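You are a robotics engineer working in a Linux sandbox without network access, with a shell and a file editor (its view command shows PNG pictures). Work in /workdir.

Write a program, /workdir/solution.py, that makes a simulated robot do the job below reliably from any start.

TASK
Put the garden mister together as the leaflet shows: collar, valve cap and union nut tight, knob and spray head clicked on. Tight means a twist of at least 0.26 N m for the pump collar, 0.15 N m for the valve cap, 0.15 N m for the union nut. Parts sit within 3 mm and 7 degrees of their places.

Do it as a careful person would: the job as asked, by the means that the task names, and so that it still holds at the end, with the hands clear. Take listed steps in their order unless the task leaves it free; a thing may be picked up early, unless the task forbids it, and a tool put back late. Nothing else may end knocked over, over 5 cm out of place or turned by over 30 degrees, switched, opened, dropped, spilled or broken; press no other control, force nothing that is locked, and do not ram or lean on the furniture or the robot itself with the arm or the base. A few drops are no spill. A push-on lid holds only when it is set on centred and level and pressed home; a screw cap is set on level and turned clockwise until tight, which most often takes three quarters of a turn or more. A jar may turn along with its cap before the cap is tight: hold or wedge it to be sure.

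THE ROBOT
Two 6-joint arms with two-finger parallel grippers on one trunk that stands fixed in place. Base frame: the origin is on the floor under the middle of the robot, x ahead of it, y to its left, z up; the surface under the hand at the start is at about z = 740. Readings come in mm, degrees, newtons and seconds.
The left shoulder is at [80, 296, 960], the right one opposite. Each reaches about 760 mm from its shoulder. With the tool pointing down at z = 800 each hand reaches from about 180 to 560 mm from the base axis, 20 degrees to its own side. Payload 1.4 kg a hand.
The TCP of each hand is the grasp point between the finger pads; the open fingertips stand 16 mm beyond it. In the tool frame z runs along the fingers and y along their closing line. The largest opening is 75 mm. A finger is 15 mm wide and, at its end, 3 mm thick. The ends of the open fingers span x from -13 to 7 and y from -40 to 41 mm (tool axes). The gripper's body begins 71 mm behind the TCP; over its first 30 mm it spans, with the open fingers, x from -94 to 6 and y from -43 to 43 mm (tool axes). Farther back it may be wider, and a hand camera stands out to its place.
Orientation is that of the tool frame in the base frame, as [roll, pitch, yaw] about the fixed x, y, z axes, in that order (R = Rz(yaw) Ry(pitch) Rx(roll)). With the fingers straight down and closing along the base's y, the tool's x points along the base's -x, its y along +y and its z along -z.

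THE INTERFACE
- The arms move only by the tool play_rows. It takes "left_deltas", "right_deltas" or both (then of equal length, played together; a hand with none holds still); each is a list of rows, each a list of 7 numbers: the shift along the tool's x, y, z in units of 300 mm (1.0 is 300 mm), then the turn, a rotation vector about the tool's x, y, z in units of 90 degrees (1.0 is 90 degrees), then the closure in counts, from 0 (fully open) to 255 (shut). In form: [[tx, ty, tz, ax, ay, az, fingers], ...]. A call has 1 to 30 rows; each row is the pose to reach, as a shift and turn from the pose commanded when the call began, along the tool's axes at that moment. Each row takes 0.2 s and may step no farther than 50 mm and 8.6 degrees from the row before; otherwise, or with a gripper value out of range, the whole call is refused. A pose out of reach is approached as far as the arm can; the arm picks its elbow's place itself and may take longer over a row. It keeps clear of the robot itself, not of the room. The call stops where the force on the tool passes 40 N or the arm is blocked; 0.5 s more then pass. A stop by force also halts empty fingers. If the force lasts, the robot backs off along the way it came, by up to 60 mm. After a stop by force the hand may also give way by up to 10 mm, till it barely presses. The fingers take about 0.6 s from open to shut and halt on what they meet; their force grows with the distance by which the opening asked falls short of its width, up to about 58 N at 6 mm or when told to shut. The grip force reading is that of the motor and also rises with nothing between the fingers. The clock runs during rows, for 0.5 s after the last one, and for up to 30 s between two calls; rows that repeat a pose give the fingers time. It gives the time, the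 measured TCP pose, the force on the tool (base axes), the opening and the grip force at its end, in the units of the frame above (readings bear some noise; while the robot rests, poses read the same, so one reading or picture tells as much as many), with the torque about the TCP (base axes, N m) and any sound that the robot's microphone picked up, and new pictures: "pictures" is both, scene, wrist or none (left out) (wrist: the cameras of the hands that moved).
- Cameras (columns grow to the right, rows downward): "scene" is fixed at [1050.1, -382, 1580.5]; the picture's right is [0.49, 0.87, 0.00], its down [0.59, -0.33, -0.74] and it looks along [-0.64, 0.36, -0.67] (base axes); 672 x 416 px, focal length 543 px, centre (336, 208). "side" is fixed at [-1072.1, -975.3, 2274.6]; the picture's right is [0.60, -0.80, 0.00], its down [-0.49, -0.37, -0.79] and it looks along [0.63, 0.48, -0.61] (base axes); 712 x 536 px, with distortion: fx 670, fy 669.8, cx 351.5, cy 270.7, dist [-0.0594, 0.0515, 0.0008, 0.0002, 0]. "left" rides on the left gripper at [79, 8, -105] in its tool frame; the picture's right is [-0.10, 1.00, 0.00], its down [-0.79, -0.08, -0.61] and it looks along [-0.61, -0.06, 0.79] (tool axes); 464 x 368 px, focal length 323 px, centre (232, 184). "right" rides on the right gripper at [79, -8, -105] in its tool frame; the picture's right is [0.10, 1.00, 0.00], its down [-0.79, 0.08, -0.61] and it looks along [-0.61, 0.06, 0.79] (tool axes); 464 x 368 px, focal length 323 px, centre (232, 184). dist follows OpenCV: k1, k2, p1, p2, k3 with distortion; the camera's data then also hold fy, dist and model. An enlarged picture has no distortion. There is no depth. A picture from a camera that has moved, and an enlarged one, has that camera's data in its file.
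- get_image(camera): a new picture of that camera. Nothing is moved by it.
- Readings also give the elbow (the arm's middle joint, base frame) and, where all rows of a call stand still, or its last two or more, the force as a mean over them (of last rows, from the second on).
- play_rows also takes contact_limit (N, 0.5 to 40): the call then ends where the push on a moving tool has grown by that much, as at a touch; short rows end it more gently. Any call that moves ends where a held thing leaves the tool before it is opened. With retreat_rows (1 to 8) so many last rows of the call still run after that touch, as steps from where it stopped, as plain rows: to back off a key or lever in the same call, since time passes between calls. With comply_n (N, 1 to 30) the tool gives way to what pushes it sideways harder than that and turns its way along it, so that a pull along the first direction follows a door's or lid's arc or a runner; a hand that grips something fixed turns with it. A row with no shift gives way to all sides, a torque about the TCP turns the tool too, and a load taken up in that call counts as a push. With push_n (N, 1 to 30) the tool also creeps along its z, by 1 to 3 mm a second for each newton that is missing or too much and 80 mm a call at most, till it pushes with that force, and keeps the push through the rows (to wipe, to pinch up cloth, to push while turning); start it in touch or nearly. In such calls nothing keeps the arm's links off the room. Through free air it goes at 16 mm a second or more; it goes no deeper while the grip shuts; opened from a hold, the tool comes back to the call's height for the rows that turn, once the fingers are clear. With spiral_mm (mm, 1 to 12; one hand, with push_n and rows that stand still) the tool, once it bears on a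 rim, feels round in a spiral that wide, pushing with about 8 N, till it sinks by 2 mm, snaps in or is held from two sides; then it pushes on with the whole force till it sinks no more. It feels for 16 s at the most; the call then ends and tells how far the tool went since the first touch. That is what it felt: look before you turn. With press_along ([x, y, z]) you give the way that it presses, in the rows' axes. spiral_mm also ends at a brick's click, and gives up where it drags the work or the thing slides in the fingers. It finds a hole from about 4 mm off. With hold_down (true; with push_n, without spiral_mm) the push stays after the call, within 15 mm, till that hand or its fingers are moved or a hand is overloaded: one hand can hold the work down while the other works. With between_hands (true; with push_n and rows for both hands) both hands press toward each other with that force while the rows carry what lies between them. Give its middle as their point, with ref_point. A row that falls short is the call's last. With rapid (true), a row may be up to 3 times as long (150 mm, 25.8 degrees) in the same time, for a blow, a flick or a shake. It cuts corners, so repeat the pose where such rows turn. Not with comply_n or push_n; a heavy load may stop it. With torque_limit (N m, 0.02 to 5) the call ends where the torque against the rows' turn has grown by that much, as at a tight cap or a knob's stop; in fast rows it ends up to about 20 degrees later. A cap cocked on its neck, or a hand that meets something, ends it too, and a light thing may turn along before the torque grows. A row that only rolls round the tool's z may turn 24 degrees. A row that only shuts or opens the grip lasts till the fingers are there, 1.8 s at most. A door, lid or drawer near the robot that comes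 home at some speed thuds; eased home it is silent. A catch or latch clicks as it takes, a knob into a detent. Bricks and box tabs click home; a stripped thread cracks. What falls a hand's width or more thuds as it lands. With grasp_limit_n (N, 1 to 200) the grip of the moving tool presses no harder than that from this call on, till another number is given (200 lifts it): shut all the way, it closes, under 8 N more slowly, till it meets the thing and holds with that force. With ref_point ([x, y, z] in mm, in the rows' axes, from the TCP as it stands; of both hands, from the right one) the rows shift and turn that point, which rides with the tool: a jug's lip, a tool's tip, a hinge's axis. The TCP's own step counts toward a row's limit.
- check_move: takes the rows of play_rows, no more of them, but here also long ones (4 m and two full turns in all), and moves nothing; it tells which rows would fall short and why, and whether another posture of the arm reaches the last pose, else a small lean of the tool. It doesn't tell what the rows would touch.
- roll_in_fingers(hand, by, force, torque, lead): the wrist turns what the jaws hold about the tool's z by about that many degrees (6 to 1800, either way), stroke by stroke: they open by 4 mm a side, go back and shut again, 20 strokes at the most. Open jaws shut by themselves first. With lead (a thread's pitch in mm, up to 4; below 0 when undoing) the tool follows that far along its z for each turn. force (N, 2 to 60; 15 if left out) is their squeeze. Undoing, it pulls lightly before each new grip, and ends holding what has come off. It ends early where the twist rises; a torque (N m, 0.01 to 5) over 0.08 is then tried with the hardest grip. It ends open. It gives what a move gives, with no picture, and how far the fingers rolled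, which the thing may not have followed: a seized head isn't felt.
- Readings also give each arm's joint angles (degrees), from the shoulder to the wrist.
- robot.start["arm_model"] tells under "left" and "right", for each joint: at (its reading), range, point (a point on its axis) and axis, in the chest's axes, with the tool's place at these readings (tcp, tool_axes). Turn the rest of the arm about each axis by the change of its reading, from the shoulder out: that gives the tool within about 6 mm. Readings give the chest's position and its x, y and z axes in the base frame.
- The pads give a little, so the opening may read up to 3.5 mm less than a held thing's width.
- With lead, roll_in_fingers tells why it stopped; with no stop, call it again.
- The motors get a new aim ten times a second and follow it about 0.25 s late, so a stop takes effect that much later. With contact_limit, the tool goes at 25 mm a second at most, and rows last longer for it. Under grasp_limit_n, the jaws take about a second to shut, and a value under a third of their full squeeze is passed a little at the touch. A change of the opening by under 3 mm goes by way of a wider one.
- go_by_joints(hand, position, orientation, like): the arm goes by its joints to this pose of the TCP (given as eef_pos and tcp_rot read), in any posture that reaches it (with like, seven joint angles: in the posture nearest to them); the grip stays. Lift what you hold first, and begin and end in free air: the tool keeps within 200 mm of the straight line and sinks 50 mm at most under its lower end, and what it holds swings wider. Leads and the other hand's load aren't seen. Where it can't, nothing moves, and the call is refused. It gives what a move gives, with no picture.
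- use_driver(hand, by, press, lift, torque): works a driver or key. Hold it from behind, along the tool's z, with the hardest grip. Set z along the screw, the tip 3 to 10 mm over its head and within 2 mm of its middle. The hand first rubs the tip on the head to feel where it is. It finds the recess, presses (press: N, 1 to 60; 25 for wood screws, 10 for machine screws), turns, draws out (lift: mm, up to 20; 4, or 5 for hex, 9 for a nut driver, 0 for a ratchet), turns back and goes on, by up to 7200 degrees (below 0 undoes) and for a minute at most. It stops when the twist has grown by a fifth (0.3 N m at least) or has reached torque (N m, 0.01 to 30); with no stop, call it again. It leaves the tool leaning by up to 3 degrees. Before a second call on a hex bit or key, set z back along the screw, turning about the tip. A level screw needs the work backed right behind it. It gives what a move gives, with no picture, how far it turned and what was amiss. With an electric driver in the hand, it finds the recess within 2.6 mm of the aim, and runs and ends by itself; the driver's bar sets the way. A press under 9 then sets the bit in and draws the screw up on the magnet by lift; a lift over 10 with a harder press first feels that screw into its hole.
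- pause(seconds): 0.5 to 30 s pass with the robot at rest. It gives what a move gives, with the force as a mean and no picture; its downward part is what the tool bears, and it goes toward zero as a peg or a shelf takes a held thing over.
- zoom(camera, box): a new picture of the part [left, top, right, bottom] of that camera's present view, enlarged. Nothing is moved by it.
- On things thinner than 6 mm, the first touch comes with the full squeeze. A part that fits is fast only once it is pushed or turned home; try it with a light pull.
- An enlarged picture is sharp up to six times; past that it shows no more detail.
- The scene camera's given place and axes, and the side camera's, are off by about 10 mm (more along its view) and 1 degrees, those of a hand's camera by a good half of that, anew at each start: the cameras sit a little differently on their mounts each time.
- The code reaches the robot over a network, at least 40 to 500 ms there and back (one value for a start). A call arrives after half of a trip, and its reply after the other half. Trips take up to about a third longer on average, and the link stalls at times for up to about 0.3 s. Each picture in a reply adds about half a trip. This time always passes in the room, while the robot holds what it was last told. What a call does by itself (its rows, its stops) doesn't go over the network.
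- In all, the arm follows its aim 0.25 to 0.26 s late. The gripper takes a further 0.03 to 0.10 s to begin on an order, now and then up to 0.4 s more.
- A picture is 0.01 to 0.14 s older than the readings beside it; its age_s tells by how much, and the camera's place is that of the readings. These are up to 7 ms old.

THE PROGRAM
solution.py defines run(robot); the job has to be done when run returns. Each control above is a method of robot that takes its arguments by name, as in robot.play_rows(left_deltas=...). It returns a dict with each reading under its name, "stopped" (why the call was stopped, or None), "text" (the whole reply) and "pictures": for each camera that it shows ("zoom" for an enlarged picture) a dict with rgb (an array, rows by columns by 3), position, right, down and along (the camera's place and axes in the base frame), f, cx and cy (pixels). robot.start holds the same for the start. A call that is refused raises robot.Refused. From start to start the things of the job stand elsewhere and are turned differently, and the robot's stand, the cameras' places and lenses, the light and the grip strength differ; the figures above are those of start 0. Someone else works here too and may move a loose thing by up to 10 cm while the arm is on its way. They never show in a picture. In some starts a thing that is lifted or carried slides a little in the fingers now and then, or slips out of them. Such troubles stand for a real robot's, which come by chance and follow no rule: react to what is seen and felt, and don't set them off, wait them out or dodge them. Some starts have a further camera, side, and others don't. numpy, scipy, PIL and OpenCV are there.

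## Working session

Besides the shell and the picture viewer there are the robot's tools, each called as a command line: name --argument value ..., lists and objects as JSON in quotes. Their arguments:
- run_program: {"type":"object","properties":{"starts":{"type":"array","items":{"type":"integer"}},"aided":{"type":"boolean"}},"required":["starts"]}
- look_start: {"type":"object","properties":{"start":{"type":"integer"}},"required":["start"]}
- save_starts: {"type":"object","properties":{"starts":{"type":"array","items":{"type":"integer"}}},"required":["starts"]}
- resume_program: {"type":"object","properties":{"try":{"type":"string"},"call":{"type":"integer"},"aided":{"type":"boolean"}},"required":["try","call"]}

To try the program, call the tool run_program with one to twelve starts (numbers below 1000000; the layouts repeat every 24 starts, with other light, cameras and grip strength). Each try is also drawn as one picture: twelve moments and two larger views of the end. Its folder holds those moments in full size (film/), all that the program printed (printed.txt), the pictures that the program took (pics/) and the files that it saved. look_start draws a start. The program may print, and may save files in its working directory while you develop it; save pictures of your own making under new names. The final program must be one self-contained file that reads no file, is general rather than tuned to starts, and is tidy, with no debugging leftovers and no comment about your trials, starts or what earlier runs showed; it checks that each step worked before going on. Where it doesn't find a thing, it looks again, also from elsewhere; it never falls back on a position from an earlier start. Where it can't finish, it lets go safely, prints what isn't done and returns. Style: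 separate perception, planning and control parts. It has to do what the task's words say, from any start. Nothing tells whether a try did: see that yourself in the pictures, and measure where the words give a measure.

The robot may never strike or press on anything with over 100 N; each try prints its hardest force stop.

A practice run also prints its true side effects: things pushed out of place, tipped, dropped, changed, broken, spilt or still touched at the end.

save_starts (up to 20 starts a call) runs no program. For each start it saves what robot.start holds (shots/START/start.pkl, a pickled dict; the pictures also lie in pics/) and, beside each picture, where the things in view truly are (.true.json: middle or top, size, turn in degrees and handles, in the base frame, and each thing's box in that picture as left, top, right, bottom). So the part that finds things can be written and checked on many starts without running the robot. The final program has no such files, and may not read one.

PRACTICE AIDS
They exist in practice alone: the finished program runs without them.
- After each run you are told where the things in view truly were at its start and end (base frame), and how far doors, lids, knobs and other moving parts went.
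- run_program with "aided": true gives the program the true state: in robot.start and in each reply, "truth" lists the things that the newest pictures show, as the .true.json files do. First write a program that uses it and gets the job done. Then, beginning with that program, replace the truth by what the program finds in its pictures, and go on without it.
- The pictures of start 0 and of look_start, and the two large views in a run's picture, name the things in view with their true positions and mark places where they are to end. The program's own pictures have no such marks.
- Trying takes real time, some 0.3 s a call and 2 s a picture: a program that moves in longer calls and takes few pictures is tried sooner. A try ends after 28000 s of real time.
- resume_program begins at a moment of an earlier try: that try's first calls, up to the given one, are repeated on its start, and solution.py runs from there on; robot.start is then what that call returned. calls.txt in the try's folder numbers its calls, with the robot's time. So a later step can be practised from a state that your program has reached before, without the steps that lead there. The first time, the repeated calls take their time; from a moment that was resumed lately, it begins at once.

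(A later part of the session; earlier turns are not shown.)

View /workdir/tmp/v.png

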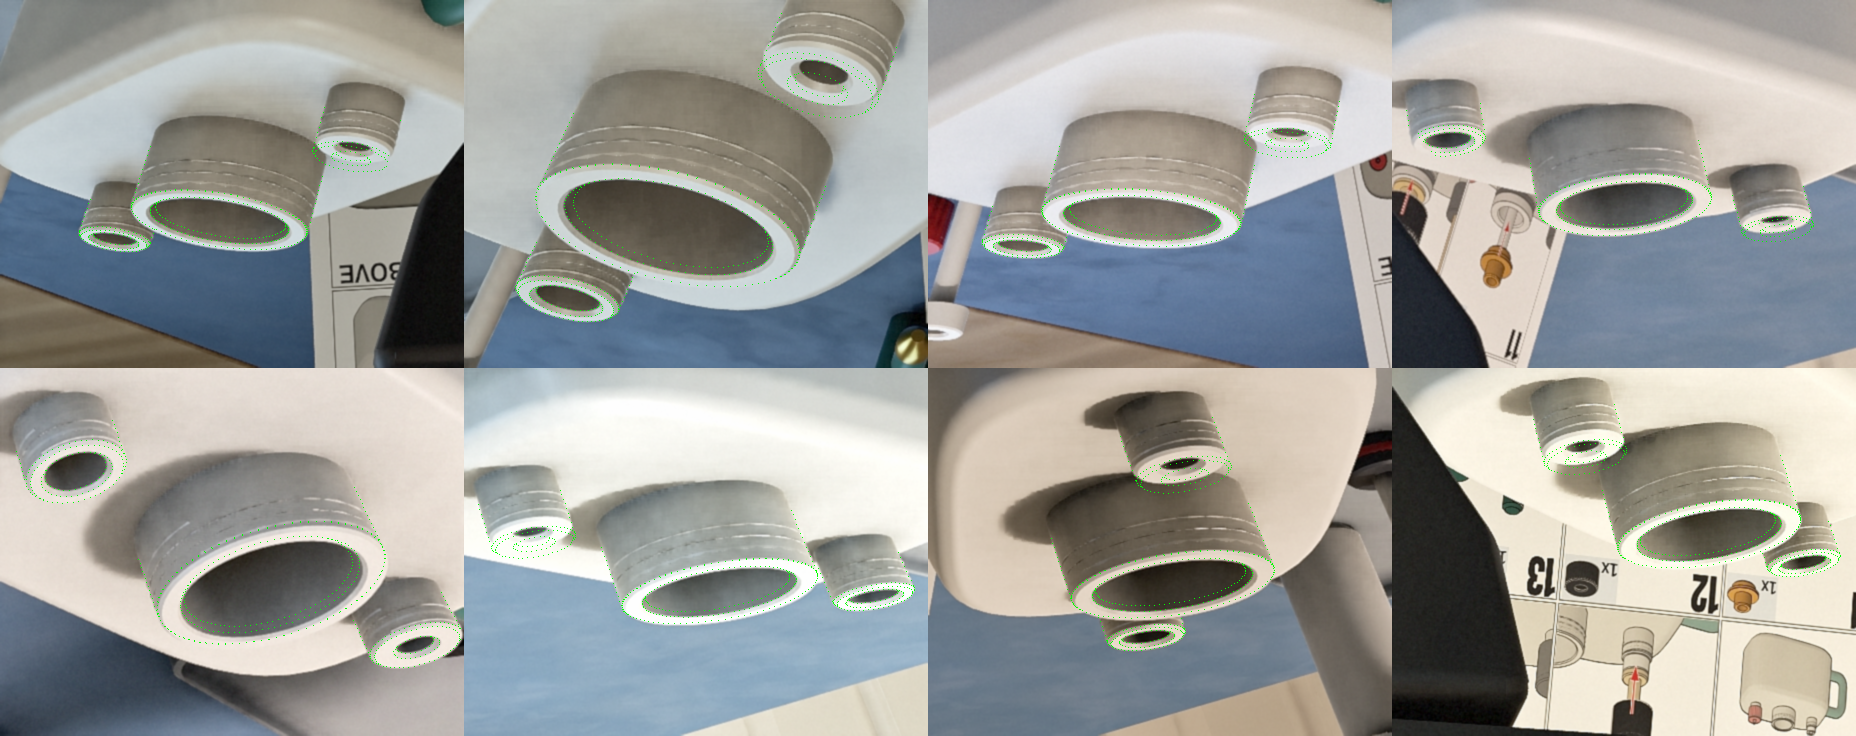

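```bash
cd /workdir && ls -la . src dev tmp runs && cat build.sh && wc -l src/*.py
```

```text
.:
total 152
drwxr-xr-x 10 agent agent  4096 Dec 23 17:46 .
drwxr-xr-x 22 root  root   4096 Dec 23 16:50 ..
drwxr-xr-x  2 agent agent  4096 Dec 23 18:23 __pycache__
-rwxr-xr-x  1 agent agent   152 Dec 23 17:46 build.sh
drwxr-xr-x  2 agent agent  4096 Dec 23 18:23 dev
-rw-r--r--  1 agent agent 49335 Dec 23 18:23 lib.py
drwxr-xr-x  2 agent agent  4096 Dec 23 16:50 pics
drwxr-xr-x 33 agent agent  4096 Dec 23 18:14 runs
drwxr-xr-x 14 agent agent  4096 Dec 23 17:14 shots
-rw-r--r--  1 agent agent 49335 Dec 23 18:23 solution.py
drwxr-xr-x  2 agent agent  4096 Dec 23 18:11 src
drwxr-xr-x  3 agent agent  4096 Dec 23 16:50 start0
drwxr-xr-x  2 agent agent  4096 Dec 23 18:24 tmp

dev:
total 100
drwxr-xr-x  2 agent agent 4096 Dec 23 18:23 .
drwxr-xr-x 10 agent agent 4096 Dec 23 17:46 ..
-rw-r--r--  1 agent agent 4159 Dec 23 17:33 ba.py
-rw-r--r--  1 agent agent 4376 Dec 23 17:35 ba2.py
-rw-r--r--  1 agent agent 3944 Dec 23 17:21 base.py
-rw-r--r--  1 agent agent  743 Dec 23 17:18 e1.py
-rw-r--r--  1 agent agent 1615 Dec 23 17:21 e2.py
-rw-r--r--  1 agent agent 2504 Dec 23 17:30 e3.py
-rw-r--r--  1 agent agent  847 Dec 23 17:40 e4.py
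-rw-r--r--  1 agent agent 1962 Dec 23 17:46 e5.py
-rw-r--r--  1 agent agent 1620 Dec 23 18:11 e6.py
-rw-r--r--  1 agent agent 2164 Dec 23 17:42 fing.py
-rw-r--r--  1 agent agent 5020 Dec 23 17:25 fit.py
-rw-r--r--  1 agent agent 2668 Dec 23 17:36 kfit.py
-rw-r--r--  1 agent agent 2823 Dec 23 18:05 off.py
-rw-r--r--  1 agent agent 1037 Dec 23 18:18 off2.py
-rw-r--r--  1 agent agent 2500 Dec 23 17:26 shapefit.py
-rw-r--r--  1 agent agent 5283 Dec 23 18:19 shapes.py
-rw-r--r--  1 agent agent 1497 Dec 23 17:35 shapes0.py
-rw-r--r--  1 agent agent 1349 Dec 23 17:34 t.py
-rw-r--r--  1 agent agent 2646 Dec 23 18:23 tankfit.py

runs:
total 132
drwxr-xr-x 33 agent agent 4096 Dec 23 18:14 .
drwxr-xr-x 10 agent agent 4096 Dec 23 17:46 ..
drwxr-xr-x  4 agent agent 4096 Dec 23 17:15 002_start0
drwxr-xr-x  4 agent agent 4096 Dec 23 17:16 003_start10
drwxr-xr-x  4 agent agent 4096 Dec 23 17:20 004_start0
drwxr-xr-x  4 agent agent 4096 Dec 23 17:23 005_start0
drwxr-xr-x  4 agent agent 4096 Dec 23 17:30 006_start0
drwxr-xr-x  4 agent agent 4096 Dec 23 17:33 007_start0
drwxr-xr-x  4 agent agent 4096 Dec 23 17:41 008_start0
drwxr-xr-x  4 agent agent 4096 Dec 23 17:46 009_start0
drwxr-xr-x  4 agent agent 4096 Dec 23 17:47 009_start1
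drwxr-xr-x  4 agent agent 4096 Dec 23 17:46 009_start10
drwxr-xr-x  4 agent agent 4096 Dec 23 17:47 009_start11
drwxr-xr-x  4 agent agent 4096 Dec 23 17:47 009_start2
drwxr-xr-x  4 agent agent 4096 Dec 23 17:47 009_start3
drwxr-xr-x  4 agent agent 4096 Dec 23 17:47 009_start4
drwxr-xr-x  4 agent agent 4096 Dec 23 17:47 009_start5
drwxr-xr-x  4 agent agent 4096 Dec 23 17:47 009_start6
drwxr-xr-x  4 agent agent 4096 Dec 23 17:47 009_start7
drwxr-xr-x  4 agent agent 4096 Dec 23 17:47 009_start8
drwxr-xr-x  4 agent agent 4096 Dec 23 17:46 009_start9
drwxr-xr-x  4 agent agent 4096 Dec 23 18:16 010_start0
drwxr-xr-x  4 agent agent 4096 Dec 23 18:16 010_start1
drwxr-xr-x  4 agent agent 4096 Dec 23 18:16 010_start10
drwxr-xr-x  4 agent agent 4096 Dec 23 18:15 010_start11
drwxr-xr-x  4 agent agent 4096 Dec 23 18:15 010_start2
drwxr-xr-x  4 agent agent 4096 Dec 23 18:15 010_start3
drwxr-xr-x  4 agent agent 4096 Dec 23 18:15 010_start4
drwxr-xr-x  4 agent agent 4096 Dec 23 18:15 010_start5
drwxr-xr-x  4 agent agent 4096 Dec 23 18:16 010_start6
drwxr-xr-x  4 agent agent 4096 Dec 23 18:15 010_start7
drwxr-xr-x  4 agent agent 4096 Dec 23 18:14 010_start8
drwxr-xr-x  4 agent agent 4096 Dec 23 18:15 010_start9

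src:
total 72
drwxr-xr-x  2 agent agent  4096 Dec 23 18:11 .
drwxr-xr-x 10 agent agent  4096 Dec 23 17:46 ..
-rw-r--r--  1 agent agent  3410 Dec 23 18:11 a_geometry.py
-rw-r--r--  1 agent agent 10477 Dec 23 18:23 b_parts.py
-rw-r--r--  1 agent agent  5658 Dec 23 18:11 c_arm.py
-rw-r--r--  1 agent agent 10574 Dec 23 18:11 d_vision.py
-rw-r--r--  1 agent agent  8829 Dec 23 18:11 e_detect.py
-rw-r--r--  1 agent agent  5029 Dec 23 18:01 f_scene.py
-rw-r--r--  1 agent agent  5358 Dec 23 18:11 k_control.py

tmp:
total 7356
drwxr-xr-x  2 agent agent    4096 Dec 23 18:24 .
drwxr-xr-x 10 agent agent    4096 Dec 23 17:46 ..
-rw-r--r--  1 agent agent    2842 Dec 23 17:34 S1.pkl
-rw-r--r--  1 agent agent    8736 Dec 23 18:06 arms009.pkl
-rw-r--r--  1 agent agent    9159 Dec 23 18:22 arms010.pkl
-rw-r--r--  1 agent agent  325768 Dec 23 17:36 ba.pkl
-rw-r--r--  1 agent agent 2092093 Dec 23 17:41 m.png
-rw-r--r--  1 agent agent     858 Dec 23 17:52 m.py
-rw-r--r--  1 agent agent 3382695 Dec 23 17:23 m2.png
-rw-r--r--  1 agent agent     660 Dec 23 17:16 mont.py
-rw-r--r--  1 agent agent    4636 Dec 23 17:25 poses5.pkl
-rw-r--r--  1 agent agent  122772 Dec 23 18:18 r10.pkl
-rw-r--r--  1 agent agent     400 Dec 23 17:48 sv.py
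-rw-r--r--  1 agent agent     887 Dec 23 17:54 t1.py
-rw-r--r--  1 agent agent     904 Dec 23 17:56 t2.py
-rw-r--r--  1 agent agent     985 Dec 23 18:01 t3.py
-rw-r--r--  1 agent agent    1561 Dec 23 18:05 t4.py
-rw-r--r--  1 agent agent    2606 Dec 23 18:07 t5.py
-rw-r--r--  1 agent agent    1420 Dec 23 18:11 t6.py
-rw-r--r--  1 agent agent    1317 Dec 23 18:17 t7.py
-rw-r--r--  1 agent agent     529 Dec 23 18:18 t8.py
-rw-r--r--  1 agent agent 1511553 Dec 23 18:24 v.png
#!/bin/bash
# usage: build.sh [dev files appended]
cd /workdir; cat src/*.py > lib.py; cat lib.py "$@" > solution.py; python3 -m py_compile solution.py
  119 src/a_geometry.py
  205 src/b_parts.py
  123 src/c_arm.py
  225 src/d_vision.py
  155 src/e_detect.py
  105 src/f_scene.py
  106 src/k_control.py
 1038 total
```

```bash
cd /workdir && cat src/a_geometry.py src/b_parts.py
```

```text
"""Assembles the garden mister with two arms and their hand cameras.

Lengths are in mm and angles in radians unless a name says otherwise. A pose is a 4 x 4 matrix.
The file runs from models (parts, arms) over perception and planning to control and the job itself.
"""
from dataclasses import dataclass, field
from functools import cached_property, lru_cache

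import cv2
import numpy as np
from scipy.spatial import ConvexHull
from scipy.spatial.transform import Rotation

# ======================================================================================
# Geometry
# ======================================================================================

DEG = np.pi / 180
UP = np.array([0.0, 0.0, 1.0])
HANDS = ("left", "right")
TABLE_Z = 740.0
TRAY_Z = 744.0


class Trouble(Exception):
    """A step did not work out."""


def unit(v):
    return v / np.linalg.norm(v, axis=-1, keepdims=True)


def wrap(angle):
    return (angle + np.pi) % (2 * np.pi) - np.pi


def bearing(v):
    return np.arctan2(v[..., 1], v[..., 0])


def heading(angle):
    return np.stack([np.cos(angle), np.sin(angle), np.zeros_like(angle)], -1)


def rotation(vector):
    return Rotation.from_rotvec(vector).as_matrix()


def rotation_vector(matrix):
    return Rotation.from_matrix(matrix).as_rotvec()


def about(axis, angle):
    """Rotation matrices about coordinate axis 0, 1 or 2, for any array of angles."""
    angle = np.asarray(angle, float)
    i, j = (axis + 1) % 3, (axis + 2) % 3
    out = np.zeros(angle.shape + (3, 3))
    out[..., axis, axis] = 1
    out[..., i, i] = out[..., j, j] = np.cos(angle)
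    out[..., j, i] = np.sin(angle)
    out[..., i, j] = -np.sin(angle)
    return out


def pose(position=(0, 0, 0), rot=np.eye(3)):
    position = np.asarray(position, float)
    out = np.zeros(np.broadcast_shapes(position.shape[:-1], rot.shape[:-2]) + (4, 4))
    out[..., :3, :3], out[..., :3, 3], out[..., 3, 3] = rot, position, 1
    return out


def invert(T):
    return np.linalg.inv(T)


def apply(T, points):
    """Points (..., n, 3) or one point (3,), carried by the pose or poses T."""
    points = np.asarray(points, float)
    if points.ndim == 1:
        return T[..., :3, :3] @ points + T[..., :3, 3]
    return points @ np.swapaxes(T[..., :3, :3], -1, -2) + T[..., None, :3, 3]


def shifted(T, shift):
    return pose(shift) @ T


def turned(T, vector, centre):
    """T turned by a rotation vector about a point, both in the base frame."""
    R = rotation(vector)
    return pose(centre - R @ centre, R) @ T


def blend(A, B, fractions):
    """Poses on the straight way from A to B."""
    t = np.asarray(fractions, float)[:, None]
    turn = rotation_vector(A[:3, :3].T @ B[:3, :3])
    return pose(A[:3, 3] + t * (B[:3, 3] - A[:3, 3]), A[:3, :3] @ rotation(t * turn))


def distance(A, B):
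    """Shift and turn between two poses."""
    return np.linalg.norm(A[:3, 3] - B[:3, 3]), np.linalg.norm(rotation_vector(A[:3, :3].T @ B[:3, :3]))


def box(xs, ys, zs):
    return np.array([(x, y, z) for x in xs for y in ys for z in zs], float)


def lean(axis):
    """The rotation vector that tips the vertical onto an axis."""
    return np.cross(UP, axis)


def hand_rotation(yaw, tilt):
    """Tool axes with the camera's side facing away from `yaw` and the fingers tilted towards it."""
    return about(2, yaw) @ about(1, -np.asarray(tilt, float)) @ np.diag([-1.0, 1.0, -1.0])


# ======================================================================================
# Models of the parts
# ======================================================================================


class Lathe:
    """A solid of revolution about z, given by its profile of (radius, height), the outside running upwards."""

    def __init__(self, *profile, open_ends=False):
        self.profile = np.array(profile, float)
        closed = np.allclose(self.profile[0], self.profile[-1])
        self.rims = self.profile[1:-1] if open_ends else self.profile[:-1] if closed else self.profile

    def blocks(self, eye, points, margin=0.25):
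        """Whether the solid lies between the eye and each point."""
        d = unit(eye - points)
        (x, y, z), (dx, dy, dz) = points.T[:, :, None], d.T[:, :, None]
        (r0, z0), (r1, z1) = self.profile[:-1].T, self.profile[1:].T
        with np.errstate(all="ignore"):
            t = (z0 - z) / dz
            r = np.hypot(x + t * dx, y + t * dy)
            hit = (z0 == z1) & (t > margin) & ((r - r0) * (r - r1) < 0)
            slope = (r1 - r0) / (z1 - z0)
            r = r0 + slope * (z - z0)
            a, b = dx ** 2 + dy ** 2 - (slope * dz) ** 2, x * dx + y * dy - r * slope * dz
            root = np.sqrt(b * b - a * (x ** 2 + y ** 2 - r ** 2))
            for t in ((-b - root) / a, (-b + root) / a):
                hit |= (root > margin * abs(a)) & (t > margin) & ((z + t * dz - z0) * (z + t * dz - z1) <= 0)
        return hit.any(1)

    def edges(self, eye, step):
        """Points and tangents along the rims and the contour lines."""
        found = []
        for r, z in self.rims[self.rims[:, 0] > 0.5]:
            count = int(np.clip(2 * np.pi * r / step, 10, 90))
            angle = bearing(eye) + (np.arange(count) + 0.5) * 2 * np.pi / count
            found.append((r * heading(angle) + z * UP, heading(angle + np.pi / 2)))
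        for (r0, z0), (r1, z1) in zip(self.profile[:-1], self.profile[1:]):
            if z1 - z0 > 2.4:
                cosine = (r0 - (r1 - r0) * (z0 - eye[2]) / (z1 - z0)) / (np.hypot(*eye[:2]) + 1e-6)
                for side in (-1, 1) if abs(cosine) < 1 else ():
                    out = heading(bearing(eye) + side * np.arccos(cosine))
                    found += Wire([r0 * out + z0 * UP, r1 * out + z1 * UP]).edges(eye, step)
        return found

    def surface(self, step):
        rings = [a + t * (b - a) for a, b in zip(self.profile[:-1], self.profile[1:])
                 for t in np.arange(0, 1, min(1, step / np.linalg.norm(b - a)))]
        return np.concatenate([r * heading(np.arange(0, 2 * np.pi, step / max(r, 4))) + z * UP for r, z in rings])


class Wire:
    """A line through corner points that shows as an edge and hides nothing."""

    def __init__(self, corners):
        self.corners = np.array(corners, float)

    def blocks(self, eye, points):
        return np.zeros(len(points), bool)

    def edges(self, eye, step):
        found = []
        for a, b in zip(self.corners[:-1], self.corners[1:]):
            count = int(np.clip(np.linalg.norm(b - a) / step, 1, 45))
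            found.append((a + (np.arange(count)[:, None] + 0.5) / count * (b - a), np.tile(unit(b - a), (count, 1))))
        return found


class Block:
    """The convex hull of some points, which hides things but shows no edges."""

    def __init__(self, corners, margin=0.0):
        hull = ConvexHull(corners)
        self.planes = np.unique(hull.equations.round(5), axis=0) - [0, 0, 0, margin]
        self.triangles = hull.points[hull.simplices]

    def blocks(self, eye, points):
        start = points @ self.planes[:, :3].T + self.planes[:, 3]
        rate = (eye - points) @ self.planes[:, :3].T + 1e-9
        enter = np.where(rate < 0, -start / rate, 0).max(1)
        return enter < np.where(rate > 0, -start / rate, 1).min(1)

    def edges(self, eye, step):
        return []

    def surface(self, step):
        u, v = np.meshgrid(*[np.linspace(0, 1, int(np.ptp(self.triangles, axis=1).max() / step) + 2)] * 2)
        return (np.stack([1 - u, u * v, u * (1 - v)], -1).reshape(-1, 3) @ self.triangles).reshape(-1, 3)


@dataclass
class Body:
    """Shapes, each with its pose in the body, at a pose in the base frame."""

    pieces: list
    pose: np.ndarray

    def blocks(self, eye, points):
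        hit = np.zeros(len(points), bool)
        for shape, seat in self.pieces:
            local = invert(self.pose @ seat)
            hit |= shape.blocks(apply(local, eye), apply(local, points))
        return hit

    def outline(self, eye, step):
        """Points and tangents of the edges that the body itself does not hide from the eye."""
        points, tangents = [], []
        for shape, seat in self.pieces:
            T = self.pose @ seat
            for p, t in shape.edges(apply(invert(T), eye), step):
                points.append(apply(T, p))
                tangents.append(t @ T[:3, :3].T)
        points, tangents = np.concatenate(points), np.concatenate(tangents)
        seen = ~self.blocks(eye, points)
        return points[seen], tangents[seen]


@dataclass(eq=False)
class Kind:
    """What a part looks like. Its origin is on its axis at its foot.

    `colours` are rings (radius, height, colour) on the round main shape. A part that is not round has `extras`,
    further shapes with their poses, and `marks`, coloured points (x, y, z, colour) that tell how it is turned.
    """

    name: str
    shape: Lathe
    colours: list
    extras: list = field(default_factory=list)
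    marks: list = field(default_factory=list)

    @property
    def radius(self):
        return self.shape.profile[:, 0].max()

    @property
    def height(self):
        return self.shape.profile[:, 1].max()

    @property
    def centre(self):
        return (self.shape.profile[:, 1].min() + self.height) / 2 * UP

    @cached_property
    def cloud(self):
        """Points all over the part's surface."""
        points = np.concatenate([apply(seat, shape.surface(5)) for shape, seat in self.body(pose()).pieces])
        cell = 9 if self.radius < np.ptp(points[:, 0]) / 6 else 4.5
        return points[np.unique(np.round(points / cell), axis=0, return_index=True)[1]]

    def body(self, T):
        return Body([(self.shape, pose())] + self.extras, T)


def threaded_port(outer, bore, top, chamfer):
    return Lathe((outer, 120), (outer, top - chamfer), (outer - chamfer, top), (bore + 1.3, top), (bore, top - 1.3),
                 (bore, 115), open_ends=True)


PORT_SPACING = 67.0
VALVE_PORT = [(threaded_port(10.5, 6.75, 137.5, 0.8), pose([PORT_SPACING, 0, 0]))]
OUTLET_PORT = [(threaded_port(10.5, 4.25, 137.5, 0.8), pose([-PORT_SPACING, 0, 0]))]
TANK_HULL = [(sx * x, sy * y, z) for sx in (-1, 1) for sy in (-1, 1) for z, inset in ((0, 0), (108, 0), (119.5, 12))
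             for x, y in ((100 - inset, 30), (92 - inset, 50 - inset), (70, 58 - inset))]
NOZZLE = Lathe((5.95, 10), (5.95, 24), (6.45, 24), (6.45, 30), (2.4, 36), (0, 36), open_ends=True)

TANK = Kind("tank", threaded_port(24.6, 18.45, 142, 1.2), [(21.5, 142, "white"), (24.6, 131, "white")],
            VALVE_PORT + OUTLET_PORT + [(Block(TANK_HULL), pose()), (Block(box((-149, -100), (-10, 10), (20, 114))), pose())],
            [(x, y, 120, "white") for x in (-85, -42, 42, 85) for y in (-28, 28)]
            + [(x, 0, z, "green") for x, z in ((-110, 104), (-120, 104), (-130, 100), (-139, 85), (-139, 65))])
PIN = Kind("valve pin", Lathe((0, 0), (6.45, 0), (6.45, 6.4), (2.95, 6.4), (2.95, 36.8), (2, 37.8), (0, 37.8)),
           [(6.45, 3, "red"), (4.7, 6.4, "red"), (2.95, 18, "red"), (2.95, 30, "red")])
SPRING = Kind("valve spring", Lathe((4.65, 0), (5.95, 0), (5.95, 19.3), (4.65, 19.3), (4.65, 0)),
              [(5.95, 5, "steel"), (5.95, 14, "steel"), (5.3, 19.3, "steel")])
CAP = Kind("valve cap", Lathe((11.5, 0), (14.55, 0), (14.55, 19.9), (13.5, 21), (3.65, 21), (3.65, 18), (11.5, 18), (11.5, 0)),
           [(14.55, 10, "red"), (7, 21, "red"), (11.5, 21, "red")])
TUBE = Kind("dip tube", Lathe((0, 0), (4.1, 0), (4.1, 108), (9.55, 108), (9.55, 116.1), (4.3, 116.1), (4.3, 110), (0, 110)),
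            [(4.1, z, "white") for z in (45, 65, 85)] + [(7.2, 116.1, "white")])
RISER = Kind("riser pipe", Lathe((0, 0), (3.7, 0), (3.7, 5.5), (9.5, 5.5), (9.5, 8.4), (4.47, 8.4), (4.47, 72.2), (3.28, 73.4),
                                 (0, 73.4)),
             [(7.2, 8.4, "brass")] + [(4.47, z, "brass") for z in (25, 45, 65)])
NUT = Kind("union nut", Lathe((11.5, 0), (14.55, 0), (14.55, 23.85), (13.5, 24.9), (5.1, 24.9), (5.1, 22), (11.5, 22), (11.5, 0)),
           [(14.55, 12, "black"), (8, 24.9, "black"), (11.5, 24.9, "black")])
SEAL = Kind("neck seal", Lathe((18.4, 0), (25.45, 1.2), (25.45, 8.3), (18.4, 8.3), (18.4, 0)),
            [(21.9, 8.3, "black"), (25.45, 5, "black")])
BARREL = Kind("pump barrel", Lathe((0, 0), (18.07, 0), (18.07, 91.5), (25.5, 91.5), (25.5, 99.15), (16.8, 99.15), (15.33, 97.7),
                                   (15.33, 5), (0, 5)),
              [(18.07, 25, "white"), (18.07, 60, "white"), (21, 99.15, "white")])
PLUNGER = Kind("pump plunger", Lathe((0, 0), (13.9, 0), (14.9, 1), (14.9, 12.85), (6, 12.85), (6, 133.5), (4.5, 135), (0, 135)),
               [(10.5, 12.85, "black")] + [(6, z, "white") for z in (40, 80, 120)])
BUSH = Kind("guide bush", Lathe((6.35, 0), (15, 0), (15, 7.2), (20, 7.2), (20, 9.8), (11, 9.8), (11, 22), (10, 23), (6.35, 23),
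                                (6.35, 0)),
            [(15.5, 9.8, "orange"), (11, 16, "orange"), (8.3, 23, "orange")])
COLLAR = Kind("pump collar", Lathe((26.5, 0), (29.75, 0), (29.75, 27.7), (28.05, 29.4), (11.7, 29.4), (11.7, 26.8), (26.5, 26.8),
                                   (26.5, 0)),
              [(29.75, 14, "black"), (16, 29.4, "black"), (24, 29.4, "black")])
HEAD = Kind("spray head", Lathe((4.6, 0), (10.95, 0), (10.95, 26.65), (8, 29.7), (0, 29.7)),
            [(10.95, 8, "green"), (10.95, 20, "green"), (5, 29.7, "green")],
            [(NOZZLE, pose([0, 0, 20.7], about(1, np.pi / 2)))],
            [(x, 0, 20.7, colour) for x, colour in ((16, "green"), (20, "green"), (27, "brass"), (31, "brass"))])
KNOB = Kind("pump knob", Lathe((6.2, 0), (11, 0), (11, 17.55), (19.95, 17.55), (19.95, 26), (16.45, 29.55), (0, 29.55)),
            [(19.95, 22, "green"), (6, 29.55, "green"), (14, 29.55, "green")])
KINDS = (TANK, PIN, SPRING, CAP, TUBE, RISER, NUT, SEAL, BARREL, PLUNGER, BUSH, COLLAR, HEAD, KNOB)
```

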